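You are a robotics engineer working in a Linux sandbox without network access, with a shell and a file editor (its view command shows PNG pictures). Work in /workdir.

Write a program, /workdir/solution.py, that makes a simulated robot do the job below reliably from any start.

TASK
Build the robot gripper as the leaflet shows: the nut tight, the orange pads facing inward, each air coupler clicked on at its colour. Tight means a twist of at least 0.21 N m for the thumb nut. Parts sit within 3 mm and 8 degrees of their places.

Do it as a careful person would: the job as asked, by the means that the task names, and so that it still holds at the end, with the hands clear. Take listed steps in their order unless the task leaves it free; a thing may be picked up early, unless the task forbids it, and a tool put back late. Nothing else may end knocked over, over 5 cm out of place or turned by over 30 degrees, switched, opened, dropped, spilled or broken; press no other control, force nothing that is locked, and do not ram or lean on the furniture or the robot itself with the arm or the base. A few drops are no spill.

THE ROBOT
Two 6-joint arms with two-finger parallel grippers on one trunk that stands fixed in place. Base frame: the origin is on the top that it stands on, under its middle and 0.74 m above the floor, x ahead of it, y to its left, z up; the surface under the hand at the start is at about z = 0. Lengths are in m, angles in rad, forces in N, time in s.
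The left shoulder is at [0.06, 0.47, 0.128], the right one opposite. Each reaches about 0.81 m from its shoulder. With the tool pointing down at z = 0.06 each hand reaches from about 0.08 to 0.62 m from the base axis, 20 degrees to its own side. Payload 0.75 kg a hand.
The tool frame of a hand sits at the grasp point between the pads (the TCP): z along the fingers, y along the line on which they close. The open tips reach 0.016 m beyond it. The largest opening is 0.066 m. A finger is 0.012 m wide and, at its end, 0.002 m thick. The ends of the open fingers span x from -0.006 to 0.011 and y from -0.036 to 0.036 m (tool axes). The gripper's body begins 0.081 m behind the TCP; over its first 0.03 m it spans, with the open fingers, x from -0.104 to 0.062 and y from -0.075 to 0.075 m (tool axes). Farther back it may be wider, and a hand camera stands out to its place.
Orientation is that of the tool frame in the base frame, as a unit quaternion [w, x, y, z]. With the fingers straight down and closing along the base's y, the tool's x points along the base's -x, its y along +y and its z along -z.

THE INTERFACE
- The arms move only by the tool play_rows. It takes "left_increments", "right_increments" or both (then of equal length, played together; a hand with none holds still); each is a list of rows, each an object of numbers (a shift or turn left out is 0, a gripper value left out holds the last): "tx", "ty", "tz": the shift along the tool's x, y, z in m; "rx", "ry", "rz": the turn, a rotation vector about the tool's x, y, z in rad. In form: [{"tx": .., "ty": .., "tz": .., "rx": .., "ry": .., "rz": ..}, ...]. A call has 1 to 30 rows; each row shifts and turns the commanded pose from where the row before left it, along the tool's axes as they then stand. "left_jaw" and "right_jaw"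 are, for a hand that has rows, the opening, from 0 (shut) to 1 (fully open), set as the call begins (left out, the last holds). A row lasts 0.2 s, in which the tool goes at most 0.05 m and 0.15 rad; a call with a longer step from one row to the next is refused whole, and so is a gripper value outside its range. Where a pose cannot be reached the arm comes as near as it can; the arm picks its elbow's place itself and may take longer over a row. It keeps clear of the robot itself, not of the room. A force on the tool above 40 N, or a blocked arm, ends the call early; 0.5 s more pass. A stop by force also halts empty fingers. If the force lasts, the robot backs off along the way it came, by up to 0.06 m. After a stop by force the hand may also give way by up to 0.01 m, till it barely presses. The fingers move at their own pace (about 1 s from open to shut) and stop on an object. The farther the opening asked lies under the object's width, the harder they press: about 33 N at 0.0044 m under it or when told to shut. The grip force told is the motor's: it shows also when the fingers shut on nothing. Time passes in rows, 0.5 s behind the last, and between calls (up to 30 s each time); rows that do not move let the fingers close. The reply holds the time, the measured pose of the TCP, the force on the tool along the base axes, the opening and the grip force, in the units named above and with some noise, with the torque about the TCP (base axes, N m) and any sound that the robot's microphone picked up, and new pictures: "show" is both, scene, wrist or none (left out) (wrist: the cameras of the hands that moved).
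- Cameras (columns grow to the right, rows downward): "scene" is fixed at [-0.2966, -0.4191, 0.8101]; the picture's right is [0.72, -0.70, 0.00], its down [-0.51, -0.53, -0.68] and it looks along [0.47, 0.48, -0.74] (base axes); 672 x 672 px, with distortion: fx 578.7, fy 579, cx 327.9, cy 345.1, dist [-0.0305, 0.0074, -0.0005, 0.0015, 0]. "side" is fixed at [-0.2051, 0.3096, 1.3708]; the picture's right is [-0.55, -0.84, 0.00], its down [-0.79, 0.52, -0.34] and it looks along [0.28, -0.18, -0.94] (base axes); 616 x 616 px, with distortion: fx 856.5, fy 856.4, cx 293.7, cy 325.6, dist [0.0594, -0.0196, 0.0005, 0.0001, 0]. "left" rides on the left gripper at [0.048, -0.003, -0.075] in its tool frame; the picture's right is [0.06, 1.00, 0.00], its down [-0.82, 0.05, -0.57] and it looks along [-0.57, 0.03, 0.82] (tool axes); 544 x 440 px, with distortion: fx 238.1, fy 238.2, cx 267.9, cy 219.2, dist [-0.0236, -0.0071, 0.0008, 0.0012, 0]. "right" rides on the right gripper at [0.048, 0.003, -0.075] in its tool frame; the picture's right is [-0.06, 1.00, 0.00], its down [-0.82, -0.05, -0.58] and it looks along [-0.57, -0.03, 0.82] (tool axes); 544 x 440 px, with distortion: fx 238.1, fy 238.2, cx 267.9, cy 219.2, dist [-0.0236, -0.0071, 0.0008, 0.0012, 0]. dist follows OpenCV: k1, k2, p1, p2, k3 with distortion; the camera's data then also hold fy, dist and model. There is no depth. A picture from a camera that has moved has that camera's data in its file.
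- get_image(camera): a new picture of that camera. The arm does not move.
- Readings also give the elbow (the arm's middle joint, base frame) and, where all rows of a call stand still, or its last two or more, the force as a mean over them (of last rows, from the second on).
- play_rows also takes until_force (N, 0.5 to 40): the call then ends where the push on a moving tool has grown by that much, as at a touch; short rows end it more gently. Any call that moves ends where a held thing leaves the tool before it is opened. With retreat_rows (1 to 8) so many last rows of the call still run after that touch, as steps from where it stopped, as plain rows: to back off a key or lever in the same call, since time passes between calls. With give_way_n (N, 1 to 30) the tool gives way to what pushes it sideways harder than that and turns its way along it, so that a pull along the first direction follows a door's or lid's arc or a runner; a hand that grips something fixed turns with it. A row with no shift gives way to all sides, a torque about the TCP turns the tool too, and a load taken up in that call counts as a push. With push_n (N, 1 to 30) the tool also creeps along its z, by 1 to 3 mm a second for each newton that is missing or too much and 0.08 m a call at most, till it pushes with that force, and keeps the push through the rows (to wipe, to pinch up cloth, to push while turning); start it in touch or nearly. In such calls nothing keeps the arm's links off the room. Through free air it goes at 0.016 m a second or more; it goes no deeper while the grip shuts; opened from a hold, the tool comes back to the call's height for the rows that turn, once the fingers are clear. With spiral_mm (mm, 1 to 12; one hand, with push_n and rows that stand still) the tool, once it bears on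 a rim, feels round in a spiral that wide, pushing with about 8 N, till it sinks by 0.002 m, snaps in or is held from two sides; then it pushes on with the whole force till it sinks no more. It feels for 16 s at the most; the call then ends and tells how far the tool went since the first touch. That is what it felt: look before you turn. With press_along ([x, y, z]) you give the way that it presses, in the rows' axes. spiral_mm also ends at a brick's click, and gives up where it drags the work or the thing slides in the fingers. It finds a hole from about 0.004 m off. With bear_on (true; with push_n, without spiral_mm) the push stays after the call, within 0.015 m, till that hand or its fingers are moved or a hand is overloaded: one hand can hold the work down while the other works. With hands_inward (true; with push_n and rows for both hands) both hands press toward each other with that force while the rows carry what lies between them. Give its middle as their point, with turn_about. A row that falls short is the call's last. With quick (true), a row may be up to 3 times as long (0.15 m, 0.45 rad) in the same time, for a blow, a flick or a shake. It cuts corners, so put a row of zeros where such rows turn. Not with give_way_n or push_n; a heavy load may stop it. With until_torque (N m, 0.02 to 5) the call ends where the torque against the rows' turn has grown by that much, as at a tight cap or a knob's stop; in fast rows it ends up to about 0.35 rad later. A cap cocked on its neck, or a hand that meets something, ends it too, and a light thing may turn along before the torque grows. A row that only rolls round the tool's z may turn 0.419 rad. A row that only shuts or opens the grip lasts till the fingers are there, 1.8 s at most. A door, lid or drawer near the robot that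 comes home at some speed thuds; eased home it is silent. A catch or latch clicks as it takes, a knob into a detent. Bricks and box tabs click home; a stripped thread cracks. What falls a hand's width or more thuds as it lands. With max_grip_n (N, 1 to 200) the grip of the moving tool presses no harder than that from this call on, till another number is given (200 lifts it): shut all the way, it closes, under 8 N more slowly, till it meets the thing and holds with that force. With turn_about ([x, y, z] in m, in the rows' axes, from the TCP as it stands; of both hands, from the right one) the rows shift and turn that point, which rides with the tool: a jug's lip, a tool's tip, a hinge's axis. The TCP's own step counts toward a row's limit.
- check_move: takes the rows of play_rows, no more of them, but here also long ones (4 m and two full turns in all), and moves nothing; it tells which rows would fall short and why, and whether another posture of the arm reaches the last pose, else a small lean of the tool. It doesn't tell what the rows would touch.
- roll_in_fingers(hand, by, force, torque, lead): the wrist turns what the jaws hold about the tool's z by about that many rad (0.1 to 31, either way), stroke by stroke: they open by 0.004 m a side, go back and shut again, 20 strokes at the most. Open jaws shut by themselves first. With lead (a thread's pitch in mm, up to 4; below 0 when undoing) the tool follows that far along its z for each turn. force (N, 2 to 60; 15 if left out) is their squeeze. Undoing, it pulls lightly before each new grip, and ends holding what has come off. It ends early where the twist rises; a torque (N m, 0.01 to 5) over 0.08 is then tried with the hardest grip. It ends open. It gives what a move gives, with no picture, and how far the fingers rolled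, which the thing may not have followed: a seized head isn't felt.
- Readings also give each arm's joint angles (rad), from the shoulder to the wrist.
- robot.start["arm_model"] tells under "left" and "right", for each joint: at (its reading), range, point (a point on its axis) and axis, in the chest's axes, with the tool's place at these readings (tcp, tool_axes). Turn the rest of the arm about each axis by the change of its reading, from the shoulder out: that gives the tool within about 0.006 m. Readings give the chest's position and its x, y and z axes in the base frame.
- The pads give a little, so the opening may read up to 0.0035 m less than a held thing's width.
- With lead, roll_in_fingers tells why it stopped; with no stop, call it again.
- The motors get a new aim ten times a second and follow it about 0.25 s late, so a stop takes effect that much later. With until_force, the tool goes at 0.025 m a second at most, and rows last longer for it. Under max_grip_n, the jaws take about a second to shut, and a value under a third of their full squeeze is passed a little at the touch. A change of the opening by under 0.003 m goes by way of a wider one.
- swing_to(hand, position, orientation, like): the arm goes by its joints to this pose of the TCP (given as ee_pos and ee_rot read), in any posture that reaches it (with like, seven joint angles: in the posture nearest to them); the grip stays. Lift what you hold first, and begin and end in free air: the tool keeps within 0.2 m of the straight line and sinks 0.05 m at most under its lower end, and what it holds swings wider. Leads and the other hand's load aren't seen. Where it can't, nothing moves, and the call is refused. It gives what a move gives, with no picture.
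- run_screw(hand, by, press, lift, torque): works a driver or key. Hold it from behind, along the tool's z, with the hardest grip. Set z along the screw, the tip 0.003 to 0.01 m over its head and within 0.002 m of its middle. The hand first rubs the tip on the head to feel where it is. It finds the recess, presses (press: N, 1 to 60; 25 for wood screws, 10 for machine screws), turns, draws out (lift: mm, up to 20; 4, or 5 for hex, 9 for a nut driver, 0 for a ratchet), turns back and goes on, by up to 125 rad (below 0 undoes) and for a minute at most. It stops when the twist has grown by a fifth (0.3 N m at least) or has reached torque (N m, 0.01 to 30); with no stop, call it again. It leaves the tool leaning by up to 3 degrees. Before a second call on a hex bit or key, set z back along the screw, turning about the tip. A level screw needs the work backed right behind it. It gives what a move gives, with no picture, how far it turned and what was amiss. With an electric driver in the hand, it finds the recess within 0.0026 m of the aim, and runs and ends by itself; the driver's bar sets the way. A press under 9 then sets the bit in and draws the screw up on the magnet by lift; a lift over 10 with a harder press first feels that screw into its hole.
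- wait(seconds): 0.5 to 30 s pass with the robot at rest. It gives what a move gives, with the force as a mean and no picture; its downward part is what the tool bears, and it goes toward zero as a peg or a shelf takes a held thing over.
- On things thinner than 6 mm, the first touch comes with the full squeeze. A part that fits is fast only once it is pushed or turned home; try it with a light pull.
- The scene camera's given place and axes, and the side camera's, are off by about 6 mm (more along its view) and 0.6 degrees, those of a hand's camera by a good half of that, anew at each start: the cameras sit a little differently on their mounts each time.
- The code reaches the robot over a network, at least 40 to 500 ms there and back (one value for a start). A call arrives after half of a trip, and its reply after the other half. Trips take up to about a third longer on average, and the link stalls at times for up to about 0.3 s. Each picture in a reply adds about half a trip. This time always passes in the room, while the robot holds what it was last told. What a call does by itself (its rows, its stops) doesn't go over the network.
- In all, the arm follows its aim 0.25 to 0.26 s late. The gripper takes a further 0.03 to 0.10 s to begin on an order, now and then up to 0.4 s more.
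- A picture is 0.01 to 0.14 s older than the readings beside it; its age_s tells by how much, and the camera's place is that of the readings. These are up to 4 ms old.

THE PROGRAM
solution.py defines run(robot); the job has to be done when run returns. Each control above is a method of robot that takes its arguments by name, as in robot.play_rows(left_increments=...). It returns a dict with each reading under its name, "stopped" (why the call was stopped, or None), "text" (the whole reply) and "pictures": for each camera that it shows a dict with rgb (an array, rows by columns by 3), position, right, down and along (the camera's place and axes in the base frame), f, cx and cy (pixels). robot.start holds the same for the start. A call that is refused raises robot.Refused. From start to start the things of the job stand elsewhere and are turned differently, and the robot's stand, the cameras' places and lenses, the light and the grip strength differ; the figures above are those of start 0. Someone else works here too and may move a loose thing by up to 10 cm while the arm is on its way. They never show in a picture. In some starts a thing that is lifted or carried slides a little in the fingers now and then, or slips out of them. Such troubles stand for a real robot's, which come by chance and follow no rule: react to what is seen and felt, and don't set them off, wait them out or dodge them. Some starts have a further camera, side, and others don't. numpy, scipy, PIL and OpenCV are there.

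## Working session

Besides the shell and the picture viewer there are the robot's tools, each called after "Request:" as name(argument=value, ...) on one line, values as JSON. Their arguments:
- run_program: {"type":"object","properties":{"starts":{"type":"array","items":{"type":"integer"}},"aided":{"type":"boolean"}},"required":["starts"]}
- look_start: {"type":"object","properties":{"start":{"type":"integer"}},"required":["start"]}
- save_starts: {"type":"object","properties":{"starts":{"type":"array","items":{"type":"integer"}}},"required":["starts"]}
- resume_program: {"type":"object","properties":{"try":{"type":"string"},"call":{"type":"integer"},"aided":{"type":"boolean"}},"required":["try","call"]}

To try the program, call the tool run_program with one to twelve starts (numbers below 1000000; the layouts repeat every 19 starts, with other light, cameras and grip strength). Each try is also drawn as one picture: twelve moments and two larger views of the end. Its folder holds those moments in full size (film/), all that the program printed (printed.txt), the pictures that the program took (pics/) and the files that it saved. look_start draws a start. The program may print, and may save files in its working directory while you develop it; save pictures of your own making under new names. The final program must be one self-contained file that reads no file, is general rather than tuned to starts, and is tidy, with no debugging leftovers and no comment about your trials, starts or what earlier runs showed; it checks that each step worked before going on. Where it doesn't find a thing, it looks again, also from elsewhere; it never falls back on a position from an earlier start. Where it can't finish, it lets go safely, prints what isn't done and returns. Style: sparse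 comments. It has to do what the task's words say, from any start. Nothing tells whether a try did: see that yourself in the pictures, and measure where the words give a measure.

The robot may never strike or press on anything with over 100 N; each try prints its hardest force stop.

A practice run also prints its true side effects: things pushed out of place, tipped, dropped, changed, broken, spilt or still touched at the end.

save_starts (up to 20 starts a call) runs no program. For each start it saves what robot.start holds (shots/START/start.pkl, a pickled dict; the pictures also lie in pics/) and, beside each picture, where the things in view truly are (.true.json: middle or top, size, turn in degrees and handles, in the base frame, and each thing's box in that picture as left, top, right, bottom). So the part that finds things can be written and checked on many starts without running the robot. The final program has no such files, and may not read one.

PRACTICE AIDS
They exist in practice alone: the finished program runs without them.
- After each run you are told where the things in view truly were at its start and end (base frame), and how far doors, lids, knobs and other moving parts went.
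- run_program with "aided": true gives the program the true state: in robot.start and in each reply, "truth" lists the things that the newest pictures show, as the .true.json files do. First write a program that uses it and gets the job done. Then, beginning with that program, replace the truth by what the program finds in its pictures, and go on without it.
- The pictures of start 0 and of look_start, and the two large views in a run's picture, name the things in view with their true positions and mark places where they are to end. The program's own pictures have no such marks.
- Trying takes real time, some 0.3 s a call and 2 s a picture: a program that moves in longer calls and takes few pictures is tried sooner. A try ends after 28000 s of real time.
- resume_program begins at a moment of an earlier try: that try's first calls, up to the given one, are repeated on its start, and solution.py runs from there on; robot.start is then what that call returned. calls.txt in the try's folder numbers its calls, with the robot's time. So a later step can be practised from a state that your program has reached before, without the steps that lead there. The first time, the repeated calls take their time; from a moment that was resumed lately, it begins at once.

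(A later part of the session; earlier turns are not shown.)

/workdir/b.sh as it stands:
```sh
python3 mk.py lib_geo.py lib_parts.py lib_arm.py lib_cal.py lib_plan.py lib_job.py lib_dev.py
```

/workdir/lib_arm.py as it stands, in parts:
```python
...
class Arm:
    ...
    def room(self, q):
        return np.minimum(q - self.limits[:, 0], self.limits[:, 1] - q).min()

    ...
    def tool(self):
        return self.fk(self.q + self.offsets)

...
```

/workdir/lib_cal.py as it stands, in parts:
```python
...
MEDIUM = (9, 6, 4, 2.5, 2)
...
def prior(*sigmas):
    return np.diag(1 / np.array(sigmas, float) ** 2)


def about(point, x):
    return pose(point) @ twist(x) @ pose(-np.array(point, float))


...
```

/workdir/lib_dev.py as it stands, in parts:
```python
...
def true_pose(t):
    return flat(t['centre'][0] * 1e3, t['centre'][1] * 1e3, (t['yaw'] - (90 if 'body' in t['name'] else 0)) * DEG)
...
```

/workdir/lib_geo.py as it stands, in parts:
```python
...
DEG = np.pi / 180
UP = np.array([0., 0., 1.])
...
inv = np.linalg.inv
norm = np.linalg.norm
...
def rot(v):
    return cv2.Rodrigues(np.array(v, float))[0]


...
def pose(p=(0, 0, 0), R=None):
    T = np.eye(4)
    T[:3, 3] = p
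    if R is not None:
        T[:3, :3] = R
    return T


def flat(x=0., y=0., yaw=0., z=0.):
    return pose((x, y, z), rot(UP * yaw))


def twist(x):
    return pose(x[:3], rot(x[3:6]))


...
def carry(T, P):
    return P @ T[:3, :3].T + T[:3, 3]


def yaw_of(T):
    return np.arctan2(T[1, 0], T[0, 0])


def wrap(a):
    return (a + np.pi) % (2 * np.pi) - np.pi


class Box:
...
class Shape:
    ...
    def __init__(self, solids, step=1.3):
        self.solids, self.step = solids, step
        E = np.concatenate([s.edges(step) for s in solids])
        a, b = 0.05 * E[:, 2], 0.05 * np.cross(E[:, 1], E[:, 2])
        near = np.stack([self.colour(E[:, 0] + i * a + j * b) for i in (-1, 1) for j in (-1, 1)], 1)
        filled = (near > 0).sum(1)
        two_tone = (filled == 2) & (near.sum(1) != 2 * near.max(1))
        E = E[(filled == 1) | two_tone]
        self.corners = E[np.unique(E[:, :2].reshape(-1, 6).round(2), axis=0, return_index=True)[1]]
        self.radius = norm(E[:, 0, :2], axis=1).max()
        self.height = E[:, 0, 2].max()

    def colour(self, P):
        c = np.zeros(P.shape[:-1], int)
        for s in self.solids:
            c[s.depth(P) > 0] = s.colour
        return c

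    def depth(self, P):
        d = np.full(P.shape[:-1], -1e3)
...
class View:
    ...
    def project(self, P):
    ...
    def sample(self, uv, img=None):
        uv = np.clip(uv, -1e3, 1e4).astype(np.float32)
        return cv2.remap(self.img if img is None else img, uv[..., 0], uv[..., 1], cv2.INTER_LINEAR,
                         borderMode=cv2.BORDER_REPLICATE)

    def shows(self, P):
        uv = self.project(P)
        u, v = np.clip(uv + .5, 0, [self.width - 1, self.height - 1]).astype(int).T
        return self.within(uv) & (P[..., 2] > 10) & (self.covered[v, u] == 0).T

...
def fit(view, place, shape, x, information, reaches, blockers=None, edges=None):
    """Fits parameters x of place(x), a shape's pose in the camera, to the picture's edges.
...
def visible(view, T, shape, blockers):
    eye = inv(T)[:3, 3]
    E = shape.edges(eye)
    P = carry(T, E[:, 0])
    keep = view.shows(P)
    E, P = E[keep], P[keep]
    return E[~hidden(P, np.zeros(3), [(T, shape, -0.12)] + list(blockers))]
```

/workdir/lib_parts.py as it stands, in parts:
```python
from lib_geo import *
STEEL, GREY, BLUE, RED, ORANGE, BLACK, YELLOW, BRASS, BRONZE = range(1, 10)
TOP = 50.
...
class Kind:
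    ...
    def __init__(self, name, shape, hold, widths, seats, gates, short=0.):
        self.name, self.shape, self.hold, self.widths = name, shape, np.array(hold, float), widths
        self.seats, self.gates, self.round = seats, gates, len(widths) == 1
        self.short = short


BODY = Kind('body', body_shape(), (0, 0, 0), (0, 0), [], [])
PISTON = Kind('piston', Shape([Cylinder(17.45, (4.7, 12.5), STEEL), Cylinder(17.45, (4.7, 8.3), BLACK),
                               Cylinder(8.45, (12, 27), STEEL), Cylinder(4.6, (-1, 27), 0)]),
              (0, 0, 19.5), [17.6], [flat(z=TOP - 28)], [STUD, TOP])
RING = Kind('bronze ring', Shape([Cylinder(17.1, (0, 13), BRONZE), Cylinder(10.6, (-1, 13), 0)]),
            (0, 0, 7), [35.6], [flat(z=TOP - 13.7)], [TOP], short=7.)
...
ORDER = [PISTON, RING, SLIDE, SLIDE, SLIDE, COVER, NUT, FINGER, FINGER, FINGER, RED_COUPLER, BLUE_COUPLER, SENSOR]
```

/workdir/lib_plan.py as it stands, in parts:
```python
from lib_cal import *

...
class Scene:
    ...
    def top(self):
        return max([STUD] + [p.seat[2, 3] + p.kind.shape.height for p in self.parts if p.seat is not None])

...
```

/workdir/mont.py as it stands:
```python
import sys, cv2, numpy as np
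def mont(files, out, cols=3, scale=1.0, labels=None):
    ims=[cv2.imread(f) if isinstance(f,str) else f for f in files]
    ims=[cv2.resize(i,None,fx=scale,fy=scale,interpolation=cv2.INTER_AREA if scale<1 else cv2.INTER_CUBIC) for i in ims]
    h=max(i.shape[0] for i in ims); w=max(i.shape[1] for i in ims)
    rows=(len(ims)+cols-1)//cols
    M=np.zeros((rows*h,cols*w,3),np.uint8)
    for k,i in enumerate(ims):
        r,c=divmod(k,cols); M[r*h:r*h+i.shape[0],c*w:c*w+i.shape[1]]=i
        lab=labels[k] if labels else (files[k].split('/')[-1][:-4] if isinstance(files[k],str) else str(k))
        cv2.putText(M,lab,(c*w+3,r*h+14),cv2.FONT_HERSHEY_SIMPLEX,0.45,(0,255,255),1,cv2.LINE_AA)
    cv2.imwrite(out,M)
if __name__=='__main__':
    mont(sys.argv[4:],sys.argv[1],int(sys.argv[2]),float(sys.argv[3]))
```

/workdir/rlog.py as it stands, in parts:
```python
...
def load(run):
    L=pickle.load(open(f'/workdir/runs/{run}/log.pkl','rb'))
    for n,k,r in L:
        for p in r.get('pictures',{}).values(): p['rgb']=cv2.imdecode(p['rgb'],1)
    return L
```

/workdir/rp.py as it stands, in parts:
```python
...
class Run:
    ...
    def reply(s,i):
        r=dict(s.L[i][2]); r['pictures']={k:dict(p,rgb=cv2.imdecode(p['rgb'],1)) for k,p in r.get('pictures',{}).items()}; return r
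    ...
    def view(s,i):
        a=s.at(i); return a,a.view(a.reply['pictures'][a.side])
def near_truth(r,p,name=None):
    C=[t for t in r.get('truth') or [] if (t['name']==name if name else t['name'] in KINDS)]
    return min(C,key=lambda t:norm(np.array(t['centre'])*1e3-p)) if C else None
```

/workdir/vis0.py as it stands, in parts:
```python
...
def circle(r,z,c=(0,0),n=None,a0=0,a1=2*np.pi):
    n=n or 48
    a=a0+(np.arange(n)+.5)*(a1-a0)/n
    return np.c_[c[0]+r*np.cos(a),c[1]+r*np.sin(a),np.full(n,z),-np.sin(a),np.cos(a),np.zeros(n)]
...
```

View /workdir/v/a.png

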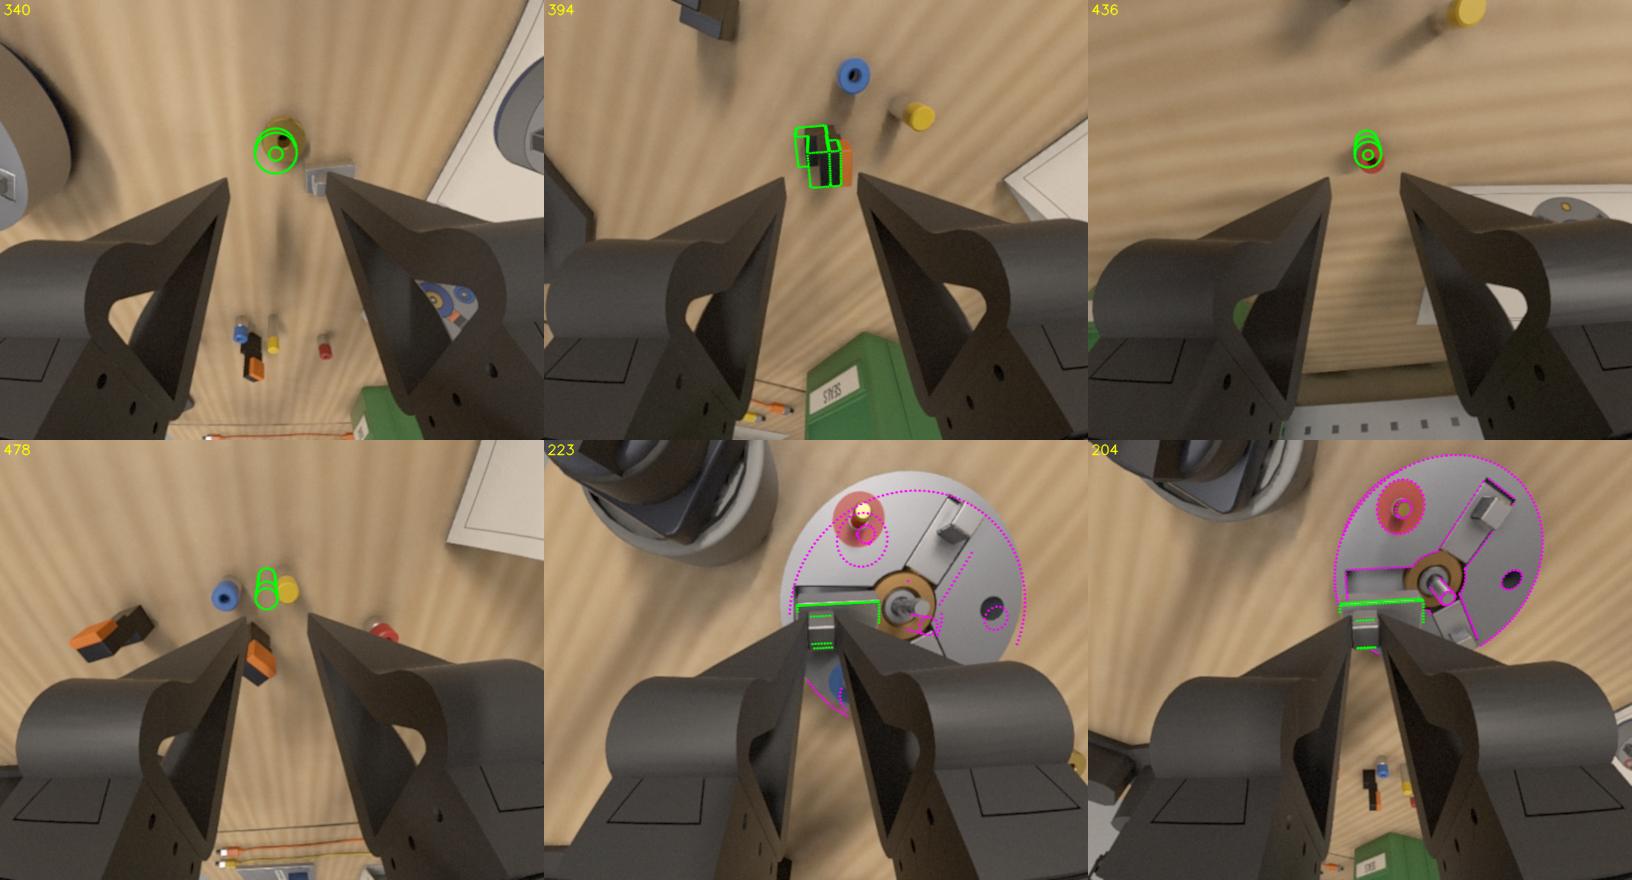

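```bash
cd /workdir; python3 - <<'E'
s=open('lib_geo.py').read()
s=s.replace("""        self.height = E[:, 0, 2].max()
""","""        self.height = E[:, 0, 2].max()
        r = np.arange(-self.radius, self.radius + 1, 0.75 * step)
        P = np.stack(np.meshgrid(r, r, np.arange(0.3, self.height, 0.75 * step)), -1).reshape(-1, 3)
        depth = self.depth(P)
        self.skin = P[(depth > 0) & (depth < step)]
        self.tints = self.colour(self.skin)
        slope = np.stack([self.depth(self.skin - e) - self.depth(self.skin + e) for e in np.eye(3) * .6], 1)
        self.outward = slope / (norm(slope, axis=1, keepdims=True) + 1e-9)
""")
open('lib_geo.py','w').write(s)
s=open('lib_parts.py').read()
s=s.replace("STEEL, GREY, BLUE, RED, ORANGE, BLACK, YELLOW, BRASS, BRONZE = range(1, 10)","WOOD, STEEL, BRASS, BRONZE, BLUE, RED, ORANGE, YELLOW, BLACK, MIRROR = range(10)").replace("GREY","STEEL")
open('lib_parts.py','w').write(s)
for f in ('lib_plan.py','lib_dev.py'):
    s=open(f).read().replace("GREY","STEEL"); open(f,'w').write(s)
E
cat > lib_see.py <<'E'
from lib_cal import *
GRAIN = 1.25
# Mean and spread of ln(R/G), ln(B/G) and ln(G) for each colour, measured against the table top.
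LOOKS = {WOOD: [(0, 0, -.15), (.035, .08, .35)],
         STEEL: [(-.17, .30, -.05), (.055, .09, .45)],
         BRASS: [(.04, -.50, -.25), (.06, .13, .35)],
         BRONZE: [(.17, -.31, -.25), (.055, .10, .4)],
         BLUE: [(-.56, .82, -.5), (.18, .2, .5)],
         RED: [(.72, .20, -.8), (.2, .14, .4)],
         ORANGE: [(.50, -.42, -.5), (.12, .22, .4)],
         YELLOW: [(.02, -1.0, .05), (.08, .27, .25)],
         BLACK: [(-.13, .28, -1.5), (.14, .24, .42)]}


def colours(view):
    """For each colour, how surely each pixel has it."""
    if not hasattr(view, 'colours'):
        r, g, b = np.log(view.img + 4).transpose(2, 0, 1)
        look = np.dstack([r - g, b - g, g])
        plain = look[::3, ::3][view.covered[::3, ::3] == 0]
        wood = np.array([.18, -.31, 5.])
        for spread in ((.13, .15, .9), (.07, .1, .6), (.04, .07, .4)):
            near = plain[(np.abs(plain - wood) < spread).all(1)]
            wood = np.median(near, 0) if len(near) > 100 else wood
        odds = np.array([np.exp(-.5 * (((look - wood - mean) / spread) ** 2).sum(2)) for mean, spread in LOOKS.values()])
        view.colours = (odds / (odds.sum(0) + 0.003) * (view.covered == 0)).astype(np.float32)
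    return view.colours


def on_plane(T, rays, z):
    """Where rays of a camera at T meet the level z."""
    d = rays @ T[:3, :3].T
    return T[:3, 3] + d * ((z - T[2, 3]) / np.minimum(d[..., 2], -1e-3))[..., None]


def blobs(view, colour, z):
    """The patches of a colour, as their place on the level z and their area as seen."""
    n, _, stats, middles = cv2.connectedComponentsWithStats((colours(view)[colour] > .5).astype(np.uint8))
    if n == 1:
        return []
    rays = view.rays(middles[1:])
    P = on_plane(view.T, rays, z)
    depth = carry(inv(view.T), P)[:, 2]
    areas = stats[1:, cv2.CC_STAT_AREA] * (depth / view.K[0, 0]) ** 2 / norm(rays, axis=1)
    steep = (view.T[2, 3] - z) / norm(P - view.T[:3, 3], axis=1) > 0.5
    return [(p, area) for p, area, pixels, ok in zip(P, areas, stats[1:, cv2.CC_STAT_AREA], steep) if ok and pixels > 7]


class Window:
    """A view's colours round a point, as seen by a camera aimed at it."""

    def __init__(self, view, centre, radius):
        c = carry(inv(view.T), centre)
        self.range, self.half = norm(c), int(radius / GRAIN)
        across = np.cross([0, 1, 0], c)
        R = np.stack([a / norm(a) for a in (across, np.cross(c, across), c)], 1)
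        self.T = view.T @ pose(R=R)
        x, y = np.meshgrid(*[np.arange(-self.half, self.half + 1) * GRAIN] * 2)
        P = np.dstack([x, y, x * 0 + self.range]) @ R.T
        self.open, uv = view.shows(P).astype(np.float32), view.project(P)
        self.colours = [view.sample(uv, layer) * self.open for layer in colours(view)]

    def match(self, T, shape, slack):
        """Shifts a shape over the table to where its colours agree best. Returns the agreement and the pose."""
        P = carry(inv(self.T) @ T, shape.skin)
        order = np.argsort(-P[:, 2])
        tints = np.where((shape.tints <= BRONZE) & (shape.outward @ T[2, :3] < .8), MIRROR, shape.tints)
        uv = (P[order, :2] / P[order, 2:] * self.range / GRAIN + self.half + .5).astype(int)
        low, high, n = uv.min(0) - 4, uv.max(0) + 5, int(slack / GRAIN)
        if low.min() < n or high.max() > 2 * self.half - n:
            return 0., T
        drawn = np.zeros((high - low)[::-1], np.uint8)
        drawn[uv[:, 1] - low[1], uv[:, 0] - low[0]] = tints[order]
        rim = cv2.dilate(drawn, np.ones((7, 7))) * (cv2.dilate(drawn, np.ones((3, 3))) == 0) > 0
        area = np.s_[low[1] - n:high[1] + n, low[0] - n:high[0] + n]

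        def overlap(layer, mask):
            return cv2.matchTemplate(layer[area], mask.astype(np.float32), cv2.TM_CCORR)

        plain = (drawn > 0) & (drawn != MIRROR)
        met = sum(overlap(self.colours[c], (drawn == c) - 1. * rim) for c in np.unique(drawn[plain]))
        score = met / np.maximum(overlap(self.open, plain), 0.7 * plain.sum() + 1)
        v, u = np.unravel_index(score.argmax(), score.shape)
        middle = carry(T, shape.skin.mean(0))
        ray = carry(inv(self.T), middle)
        ray = ray / ray[2] + np.array([u - n, v - n, 0]) * GRAIN / self.range
        return float(score[v, u]), pose(on_plane(self.T, ray, middle[2]) - middle) @ T
E
cat > sv2.py <<'E'
from rp import *
exec(open('lib_see.py').read().replace('from lib_cal import *',''))
from mont import mont
PAL=np.array([(60,60,60),(255,255,255),(0,160,160),(30,90,150),(255,60,0),(0,0,255),(0,140,255),(0,255,255),(160,0,160)],np.float32)
R=Run(sys.argv[1]); idx=[int(n.split()[0]) for n in R.notes if ' SURVEY' in n]; print(idx); ims=[]
for j in sys.argv[2:]:
    a,v=R.view(idx[int(j[1:])] if j[0]=='s' else int(j)); ims+=[v.rgb[...,::-1],np.einsum('chw,ck->hwk',colours(v),PAL).astype(np.uint8)]
mont(ims,'v/a.png',4,.8)
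E
sh b.sh; python3 sv2.py 010_start8 s0 s2 s3 s4 s5 s10; grep -h "survey" runs/010*/notes.txt | cut -c1-100 | sort | uniq -c
```

```text
[5, 7, 9, 11, 13, 15, 17, 19, 23, 25, 27, 29, 31, 33, 35, 37]
```

View /workdir/v/a.png

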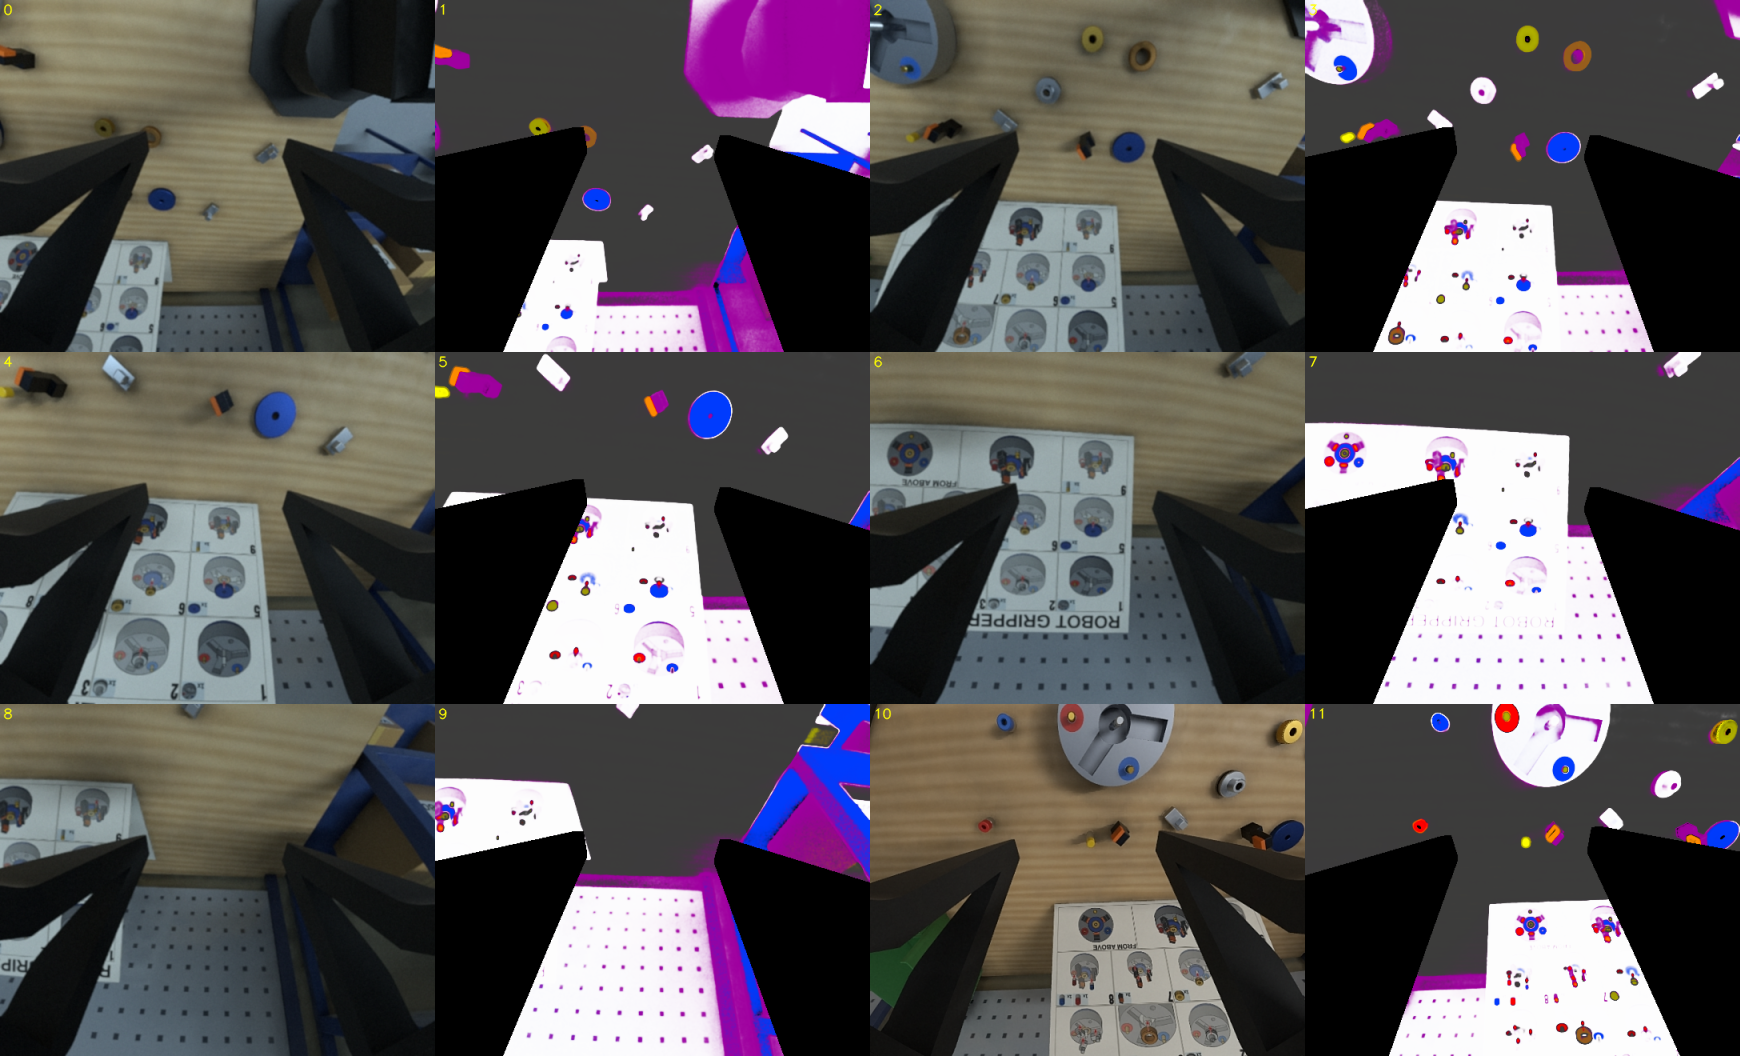

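```bash
cd /workdir; python3 - <<'E'
s=open('lib_see.py').read()
a=s.index('def blobs('); b=s.index('class Window')
s=s[:a]+'''def blobs(view, tints, z, least, most):
    """The places, on the level z, of the patches of these colours that have such an area."""
    mask = (sum(colours(view)[c] for c in tints) > .5).astype(np.uint8)
    _, _, stats, middles = cv2.connectedComponentsWithStats(mask)
    rays, pixels = view.rays(np.nan_to_num(middles)), stats[:, cv2.CC_STAT_AREA]
    P = on_plane(view.T, rays, z)
    areas = pixels * (carry(inv(view.T), P)[:, 2] / view.K[0, 0]) ** 2 / norm(rays, axis=1)
    steep = (view.T[2, 3] - z) / norm(P - view.T[:3, 3], axis=1) > 0.55
    return P[steep & (pixels > 7) & (areas > least) & (areas < most)]


'''+s[b:]+'''

def refit(view, T, shape, pivot, sigmas, reaches, blockers=()):
    """Fits a pose near T, along the base's axes and about a pivot. Returns it with the share of edges met."""
    into = inv(view.T)
    others = [(into @ S, other, 0.7) for S, other in blockers if norm(S[:2, 3] - T[:2, 3]) < 130]
    x, _, share = fit(view, lambda v: into @ about(pivot, v) @ T, shape, np.zeros(6), prior(*sigmas), reaches,
                      lambda v: others)
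    return about(pivot, x) @ T, share


class Guess:
    def __init__(self, kind, rest, T, score):
        self.kind, self.rest, self.T, self.score = kind, rest, T, score
        self.middle = carry(T, kind.middle)


def guesses(view, kind, seed, rests, slack=9.):
    """How a part whose colour shows at the seed may lie there, best first."""
    window, eye, out = Window(view, seed, kind.span + slack + 12), view.T[:3, 3], []
    for rest in rests:
        still = kind.round and abs(rest[2, 2]) > .99
        tries = []
        for yaw in np.arange(0, 360, 360 if still else 20) * DEG:
            T = flat(yaw=yaw) @ rest
            mark = carry(T, kind.mark)
            at = eye + (seed - eye) * (eye[2] - mark[2]) / (eye[2] - seed[2])
            tries.append(window.match(pose(at - mark) @ T, kind.shape, slack))
        scores = np.array([score for score, _ in tries])
        peaks = (scores >= np.roll(scores, 1)) & (scores >= np.roll(scores, -1)) & (scores > max(.3, scores.max() - .2))
        for i in [i for i in np.argsort(-scores) if peaks[i]][:3]:
            T = tries[i][1]
            T, share = refit(view, T, kind.shape, carry(T, kind.middle), (2, 2, .3, .002, .002, .002 if still else .2),
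                             (5, 4, 2.5, 2))
            out.append(Guess(kind, rest, T, share + window.match(T, kind.shape, GRAIN)[0]))
            out[-1].share = share
    return sorted(out, key=lambda guess: -guess.score)


def spot(view, kind, rests, wanted):
    """The best guess for each patch of the part's colour at a wanted place."""
    seeds = blobs(view, kind.tints, kind.mark[2], 0.2 * kind.area, 2.5 * kind.area)
    return [best for seed in seeds if wanted(seed) for best in guesses(view, kind, seed, rests)[:1]]
'''
open('lib_see.py','w').write(s)
s=open('lib_parts.py').read()
s=s.replace("""        self.short = short
""","""        self.short = short
        self.tints = [BLACK, ORANGE] if ORANGE in shape.tints else [shape.tints[shape.skin[:, 2].argmax()]]
        marked = shape.skin[np.isin(shape.tints, self.tints)]
        self.mark, self.middle = marked.mean(0), shape.skin.mean(0)
        self.area = np.sort(np.ptp(marked, axis=0))[1:].prod() * 0.8
        self.span = norm(shape.skin - self.mark, axis=1).max()
        self.rests = [np.eye(4)]
""")
open('lib_parts.py','w').write(s)
E
cat > b.sh <<'E'
python3 mk.py lib_geo.py lib_parts.py lib_arm.py lib_cal.py lib_see.py lib_plan.py lib_job.py lib_dev.py
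E
sh b.sh
cat > sv3.py <<'E'
from rp import *
import time
out=[]
for run in sys.argv[1:]:
    R=Run(run); idx=[int(n.split()[0]) for n in R.notes if ' SURVEY' in n]; t0=time.process_time()
    for i in idx:
        a,v=R.view(i)
        for kind in dict.fromkeys(ORDER):
            for g in spot(v,kind,kind.rests[:1],lambda p:True):
                t=near_truth(dict(truth=(a.reply['truth'] or [])+R.L[0][2]['truth']),g.middle,kind.name)
                if t is None: continue
                d=norm(np.array(t['centre'][:2])*1e3-g.middle[:2])
                out.append((run,i,kind.name,d,wrap(yaw_of(g.T)-t['yaw']*DEG)/DEG,g.score-g.share,g.share,*g.middle[:2],*t['centre'][:2]))
    print(run,'%.0fs'%(time.process_time()-t0),end=' ')
pickle.dump(out,open('sv3_%s.pkl'%sys.argv[1],'wb'))
E
(python3 sv3.py 010_start{0,1,2,4,5,6} & python3 sv3.py 010_start{7,8,10,11,12,15}; wait)
cat > sv4.py <<'E'
import pickle,glob,numpy as np
np.set_printoptions(precision=2,suppress=True)
O=sum([pickle.load(open(f,'rb')) for f in glob.glob('sv3_*.pkl')],[])
for name in dict.fromkeys(o[2] for o in O):
    T=[o for o in O if o[2]==name and o[3]<20]; F=[o for o in O if o[2]==name and o[3]>=20]
    best={}
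    for o in T: k=(o[0],o[9],o[10]); best[k]=max(best.get(k,(0,)),(o[5]+o[6],o[4]))
    b=np.array(list(best.values()))
    print('%-17s'%name,len(T),'col',np.percentile([o[5] for o in T],[10,50,90]),'edge',np.percentile([o[6] for o in T],[10,50,90]),'parts',len(b),'worst best',np.sort(b[:,0])[:3],'yawbad',int((abs(b[:,1])>10).sum()),'| false',len(F),np.sort([o[5]+o[6] for o in F])[::-1][:4])
E
echo; python3 sv4.py
```

```text
010_start7 13s 010_start8 12s 010_start10 14s 010_start11 12s 010_start12 13s 010_start15 14s 010_start0 14s 010_start1 12s 010_start2 13s 010_start4 13s 010_start5 12s 010_start6 13s 
piston            73 col [0.72 0.9  0.95] edge [0.56 0.67 0.75] parts 12 worst best [1.47 1.59 1.6 ] yawbad 11 | false 311 [1.13 1.12 1.09 1.08]
bronze ring       65 col [0.6  0.87 0.91] edge [0.63 0.71 0.77] parts 12 worst best [1.49 1.61 1.62] yawbad 11 | false 0 []
jaw slide         195 col [0.74 0.93 0.98] edge [0.53 0.67 0.76] parts 36 worst best [1.47 1.58 1.62] yawbad 0 | false 330 [1.42 1.41 1.41 1.4 ]
round cover       62 col [0.69 0.86 0.94] edge [0.66 0.81 0.91] parts 12 worst best [1.65 1.72 1.77] yawbad 11 | false 87 [1.19 1.12 1.12 1.11]
gripper finger    184 col [0.64 0.8  0.85] edge [0.63 0.74 0.84] parts 36 worst best [1.52 1.56 1.56] yawbad 0 | false 260 [1.42 1.28 1.23 1.15]
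thumb nut         70 col [0.82 0.88 0.9 ] edge [0.6  0.72 0.81] parts 12 worst best [1.6  1.6  1.62] yawbad 10 | false 26 [1.38 1.35 1.05 0.95]
blue air coupler  60 col [0.67 0.78 0.83] edge [0.72 0.79 0.87] parts 12 worst best [1.6  1.6  1.61] yawbad 11 | false 220 [1.62 1.58 1.57 1.56]
jaw sensor        68 col [0.56 0.7  0.79] edge [0.66 0.75 0.81] parts 12 worst best [1.4  1.5  1.51] yawbad 10 | false 1 [0.92]
red air coupler   61 col [0.73 0.8  0.84] edge [0.69 0.76 0.85] parts 12 worst best [1.56 1.58 1.58] yawbad 12 | false 172 [1.58 1.56 1.53 1.53]
```

```bash
cd /workdir; cat >> lib_see.py <<'E'


class Table:
    """Where the views show bare table top, and what stands on it besides the parts."""
    CELL = 5.

    def __init__(self, views):
        x, y = np.meshgrid(np.arange(-150, 850, self.CELL), np.arange(-700, 700, self.CELL))
        self.cells = np.dstack([x, y, 0 * x])
        wood, seen, strange = np.zeros((3,) + x.shape, np.float32)
        for view in views:
            P = carry(inv(view.T), self.cells)
            uv, shown = view.project(P), view.shows(P) & (norm(P, axis=2) < 2.2 * view.T[2, 3])
            wood = np.maximum(wood, view.sample(uv, colours(view)[WOOD]) * shown)
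            strange += (1 - view.sample(uv, colours(view).sum(0))) * shown
            seen += shown
        self.bare, self.taken = wood > .5, (wood <= .5) & (seen > 0)
        self.clutter = [self.leaflet()] + self.boxes(self.taken & (strange > .4 * seen))
        self.room = cv2.distanceTransform(self.bare.astype(np.uint8), cv2.DIST_L2, 3) * self.CELL

    def leaflet(self):
        """The leaning board, found by its foot."""
        n, half, best = 56, 212, (-np.inf, None)
        grid = np.dstack(np.meshgrid(*[np.arange(-n, n + 1) * self.CELL] * 2))
        signs = self.taken.astype(np.float32) - self.bare
        for yaw in np.arange(-45, 46, 1.5) * DEG:
            x, y = (grid @ rot(UP * yaw)[:2, :2]).transpose(2, 0, 1)
            foot = (x > 0) & (x < 40) & (np.abs(y) < half)
            round_it = (x > -25) & (x < 40) & (np.abs(y) < half + 45) & ~foot
            score = cv2.filter2D(signs, -1, foot - 1. * round_it, borderType=cv2.BORDER_CONSTANT)
            at = np.unravel_index(score.argmax(), score.shape)
            best = max(best, (score[at], flat(*self.cells[at][:2], yaw)), key=lambda found: found[0])
        return best[1] @ pose(R=rot([0, .537, 0])), Box((0, 200), (-half, half), (0, 310), STEEL)

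    def boxes(self, mask):
        mask = cv2.morphologyEx(mask.astype(np.uint8), cv2.MORPH_OPEN, np.ones((5, 5)))
        out = []
        for contour in cv2.findContours(mask, cv2.RETR_EXTERNAL, cv2.CHAIN_APPROX_NONE)[0]:
            P = self.cells[contour[:, 0, 1], contour[:, 0, 0]]
            low, high = P.min(0) - 8, P.max(0) + 8
            if (high - low).max() > 70:
                out.append((np.eye(4), Box((low[0], high[0]), (low[1], high[1]), (0, 135), STEEL)))
        return out

    def room_at(self, p):
        column, row = ((p[:2] - self.cells[0, 0, :2]) / self.CELL + .5).astype(int)
        return self.room[row, column] if 0 <= row < len(self.room) and 0 <= column < len(self.room[0]) else 0
E
sh b.sh; cat > sv5.py <<'E'
from rp import *
from mont import mont
ims=[]
for run in sys.argv[1:]:
    R=Run(run); idx=[int(n.split()[0]) for n in R.notes if ' SURVEY' in n]
    tb=Table([R.view(i)[1] for i in idx]); im=np.dstack([tb.taken*120,tb.bare*90+tb.taken*120,tb.bare*140+tb.taken*120]).astype(np.uint8); im=cv2.resize(im,None,fx=2,fy=2,interpolation=0)
    px=lambda P:((P[:,:2]-[-150,-700])/2.5+.5).astype(np.int32)
    for T,b in tb.clutter:
        cv2.polylines(im,[px(carry(T,np.array([[x,y,0] for x,y in ((b.lo[0],b.lo[1]),(b.lo[0],b.hi[1]),(b.hi[0],b.hi[1]),(b.hi[0],b.lo[1]))])))],True,(0,255,0),1)
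    for t in R.L[0][2]['truth']:
        if 'leaflet' in t['name']: T=true_pose(t)@flat(yaw=np.pi/2)@pose((-105,0,0)); print(run,(tb.clutter[0][0][:2,3]-T[:2,3]).round(),round((yaw_of(tb.clutter[0][0])-yaw_of(T))/DEG,1),end=' | ')
        if 'bin' in t['name']: c=np.array(t['centre'])*1e3; cv2.rectangle(im,*map(tuple,px(np.array([c-[118,75,0],c+[118,75,0]])).tolist()),(255,0,255),1); print(t['size'],end='')
    ims.append(im)
mont(ims,'v/a.png',4,1)
E
python3 sv5.py 010_start{0,1,4,6,7,10,12,15}
```

```text
010_start0 [21.  2.] 1.0 | [0.15, 0.235, 0.125]010_start1 [15.  1.] -1.5 | 010_start4 [16. -4.] 1.0 | 010_start6 [14.  6.] 0.0 | 010_start7 [14. -0.] 1.0 | [0.15, 0.235, 0.125]010_start10 [17.  1.] -1.0 | 010_start12 [13. -6.] 0.5 | 010_start15 [17.  1.] -1.0 | [0.15, 0.235, 0.125]
```

View /workdir/v/a.png

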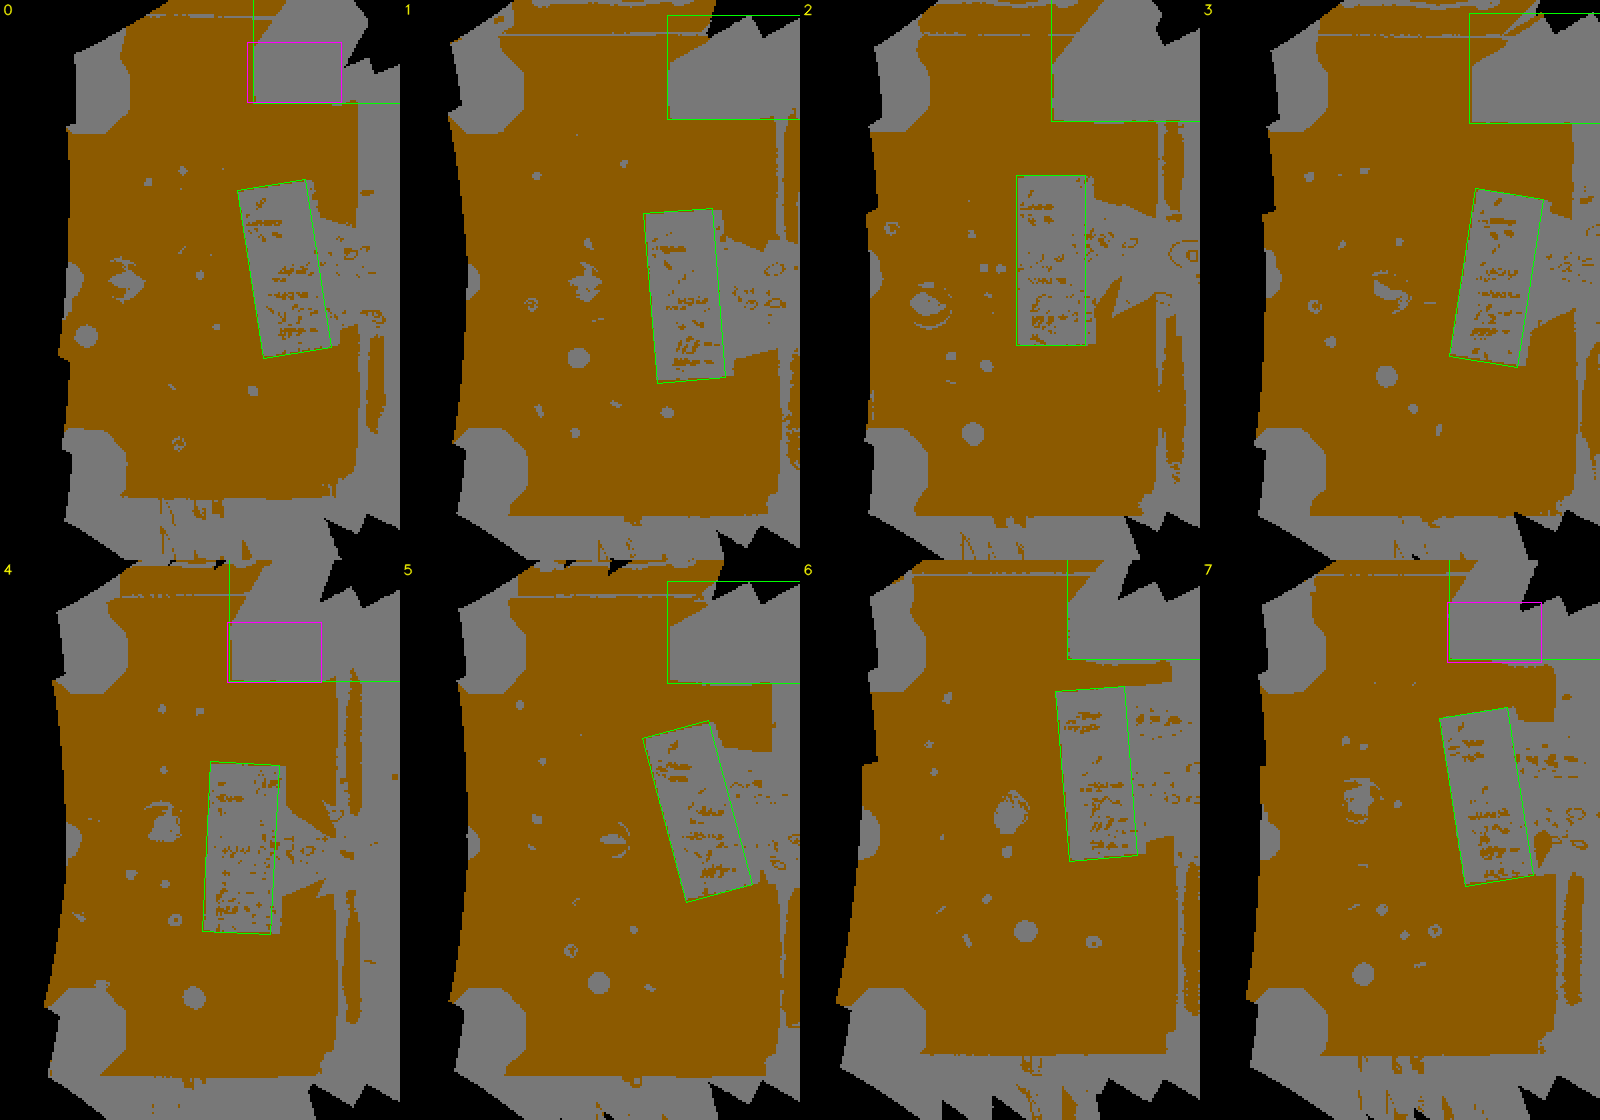

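```bash
cd /workdir; cat > gd1.py <<'E'
"""collect close views with poses: table looks and in-hand looks before any contact"""
from rp import *
D=[]
for run in sys.argv[2:]:
    R=Run(run); kind=None; looks=[]
    for n in R.notes:
        w=n.split()
        if len(w)<2 or not w[0].isdigit(): continue
        i=int(w[0])
        if w[1]=='PART': kind=[k for k in ORDER if k.name in n][0]; looks=[]; held=0; anchor=None
        elif w[1]=='seen': looks.append(i)
        elif w[1]=='grip' and len(looks)==2:
            T=None
            for j in looks:
                a,v=R.view(j); g=spot(v,kind,kind.rests[:1],lambda p:norm(p[:2]-a.tool[:2,3])<30)
                if not g: T=None; break
                g=max(g,key=lambda g:g.score); T=flat(*g.T[:2,3],yaw_of(g.T))
                D.append(dict(run=run,i=j,kind=kind.name,how='table',pic=R.L[j][2]['pictures'][a.side],covered=np.packbits(v.covered),C=inv(v.T)@T,score=g.score))
            if T is not None:
                a=R.at(i,False); anchor=inv(a.tool)@T; anchor[1,3]-=carry(anchor,kind.hold)[1]
        elif w[1]=='held' and anchor is not None and held<2:
            held+=1; a,v=R.view(i)
            D.append(dict(run=run,i=i,kind=kind.name,how='held%d'%held,pic=R.L[i][2]['pictures'][a.side],covered=np.packbits(v.covered),C=inv(a.mount)@anchor,anchor=anchor,mount=a.mount))
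pickle.dump(D,open(sys.argv[1],'wb')); print(len(D))
E
(python3 gd1.py gdA.pkl 010_start{0,1,2,4,5,6} & python3 gd1.py gdB.pkl 010_start{7,8,10,11,12,15}; wait)
cat > gd.py <<'E'
from rp import *
from mont import mont
D=pickle.load(open('gdA.pkl','rb'))+pickle.load(open('gdB.pkl','rb'))
def vw(d):
    if 'v' not in d:
        v=View(dict(d['pic'],rgb=cv2.imdecode(d['pic']['rgb'],1))); v.covered=np.unpackbits(d['covered']).reshape(v.covered.shape); d['v']=v
    return d['v']
def tile(v,C,shape,k=3,half=62,draw=True):
    im=cv2.resize(v.rgb[...,::-1],None,fx=k,fy=k,interpolation=cv2.INTER_CUBIC); im=(255*(im/255.)**.7).astype(np.uint8)
    if draw:
        for u,w in v.project(carry(C,visible(v,C,shape,[])[:,0])): cv2.circle(im,(int(((u+.5)*k-.5)*16),int(((w+.5)*k-.5)*16)),8,(0,255,0),-1,cv2.LINE_AA,4)
    u,w=(v.project(carry(C,shape.skin.mean(0)))*k).astype(int); h=half*k
    return cv2.copyMakeBorder(im,h,h,h,h,0)[w:w+2*h,u:u+2*h]
E
cat > gd2.py <<'E'
from gd import *
ims=[];lab=[]
for name in sys.argv[1:]:
    kind=[k for k in ORDER if name in k.name][0]
    for how,js in (('table',(1,7)),('held1',(2,)),('held2',(4,8))):
        for j in js:
            d=[d for d in D if d['kind']==kind.name and d['how']==how][j]; v=vw(d); C=d['C']
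            x,_,s=fit(v,lambda x:C@twist(x),kind.shape,np.zeros(6),prior(2,2,.1,.002,.002,.05),MEDIUM)
            ims.append(tile(v,C@twist(x),kind.shape,3,58)); lab.append('%s %s %d %.2f'%(how,d['run'][9:],d['i'],s))
mont(ims,'v/a.png',5,1,lab)
E
python3 gd2.py piston bronze slide nut
```

```text
299
344Traceback (most recent call last):
  File "/workdir/gd2.py", line 7, in <module>
    d=[d for d in D if d['kind']==kind.name and d['how']==how][j]; v=vw(d); C=d['C']
      ~~~~~~~~~~~~~~~~~~~~~~~~~~~~~~~~~~~~~~~~~~~~~~~~~~~~~~~~^^^
IndexError: list index out of range
```

View /workdir/v/a.png

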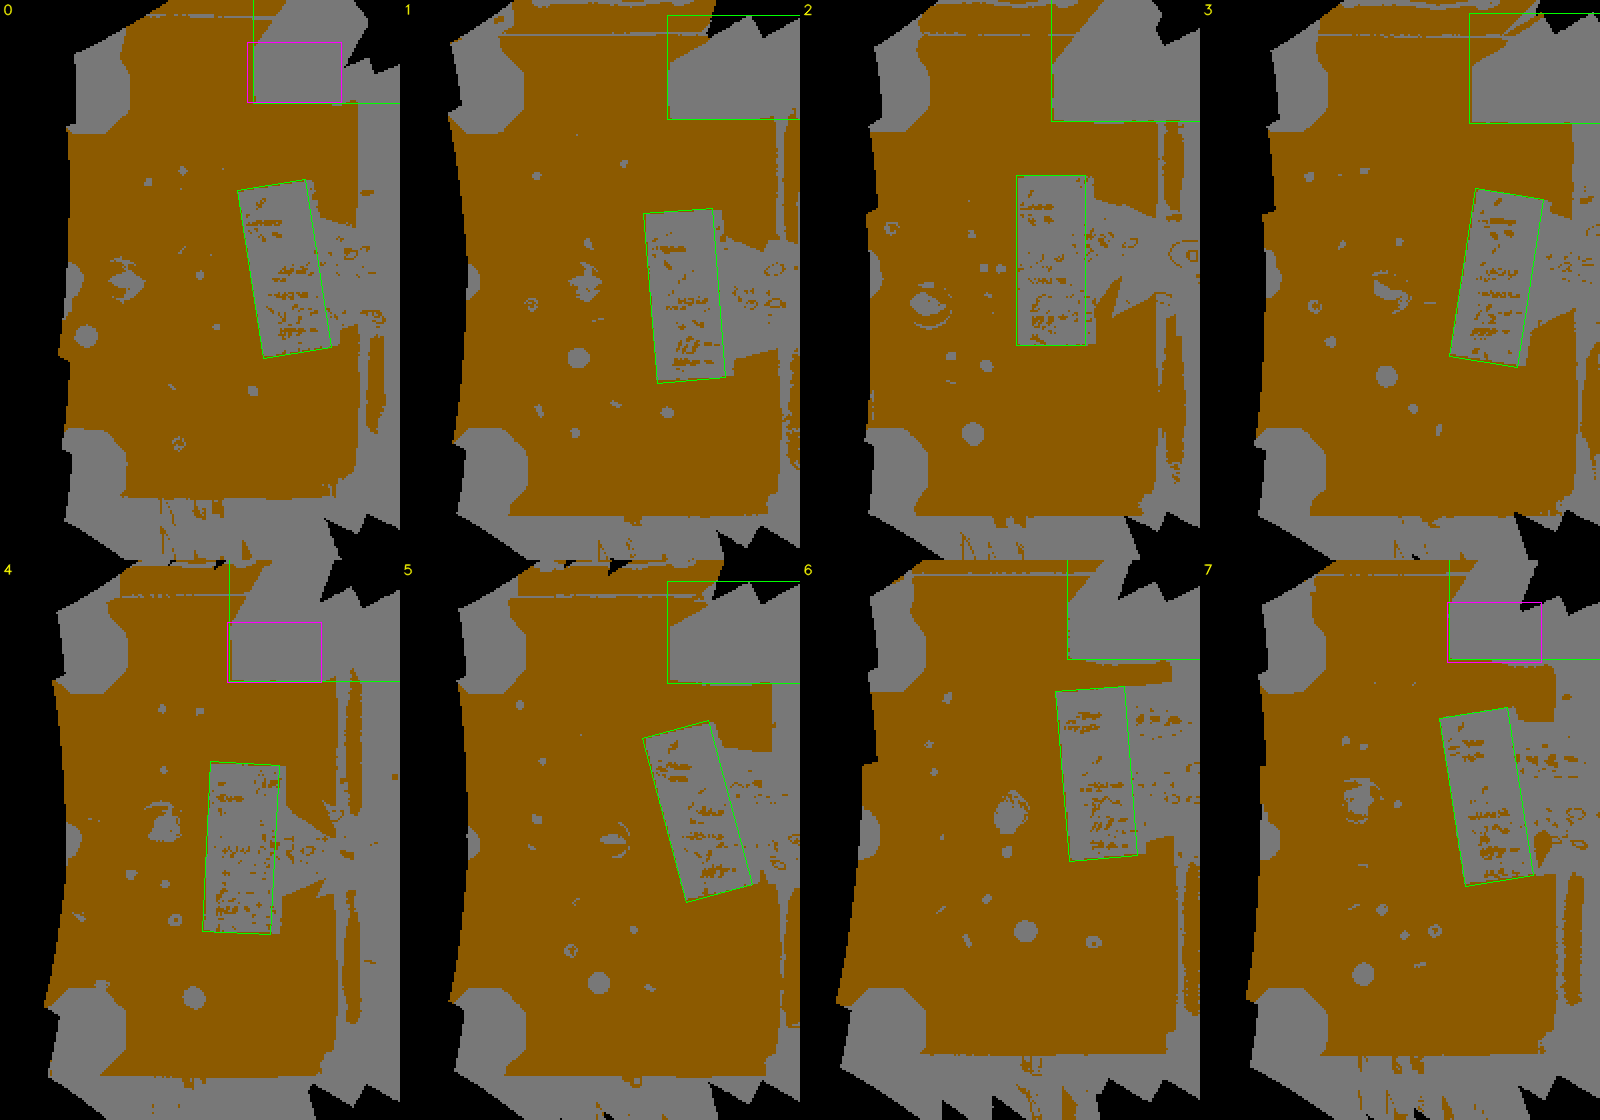

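```bash
cd /workdir; sed -i 's/(4,8)/(3,6)/' gd2.py; python3 gd2.py piston bronze slide nut && echo ok
```

```text
ok
```

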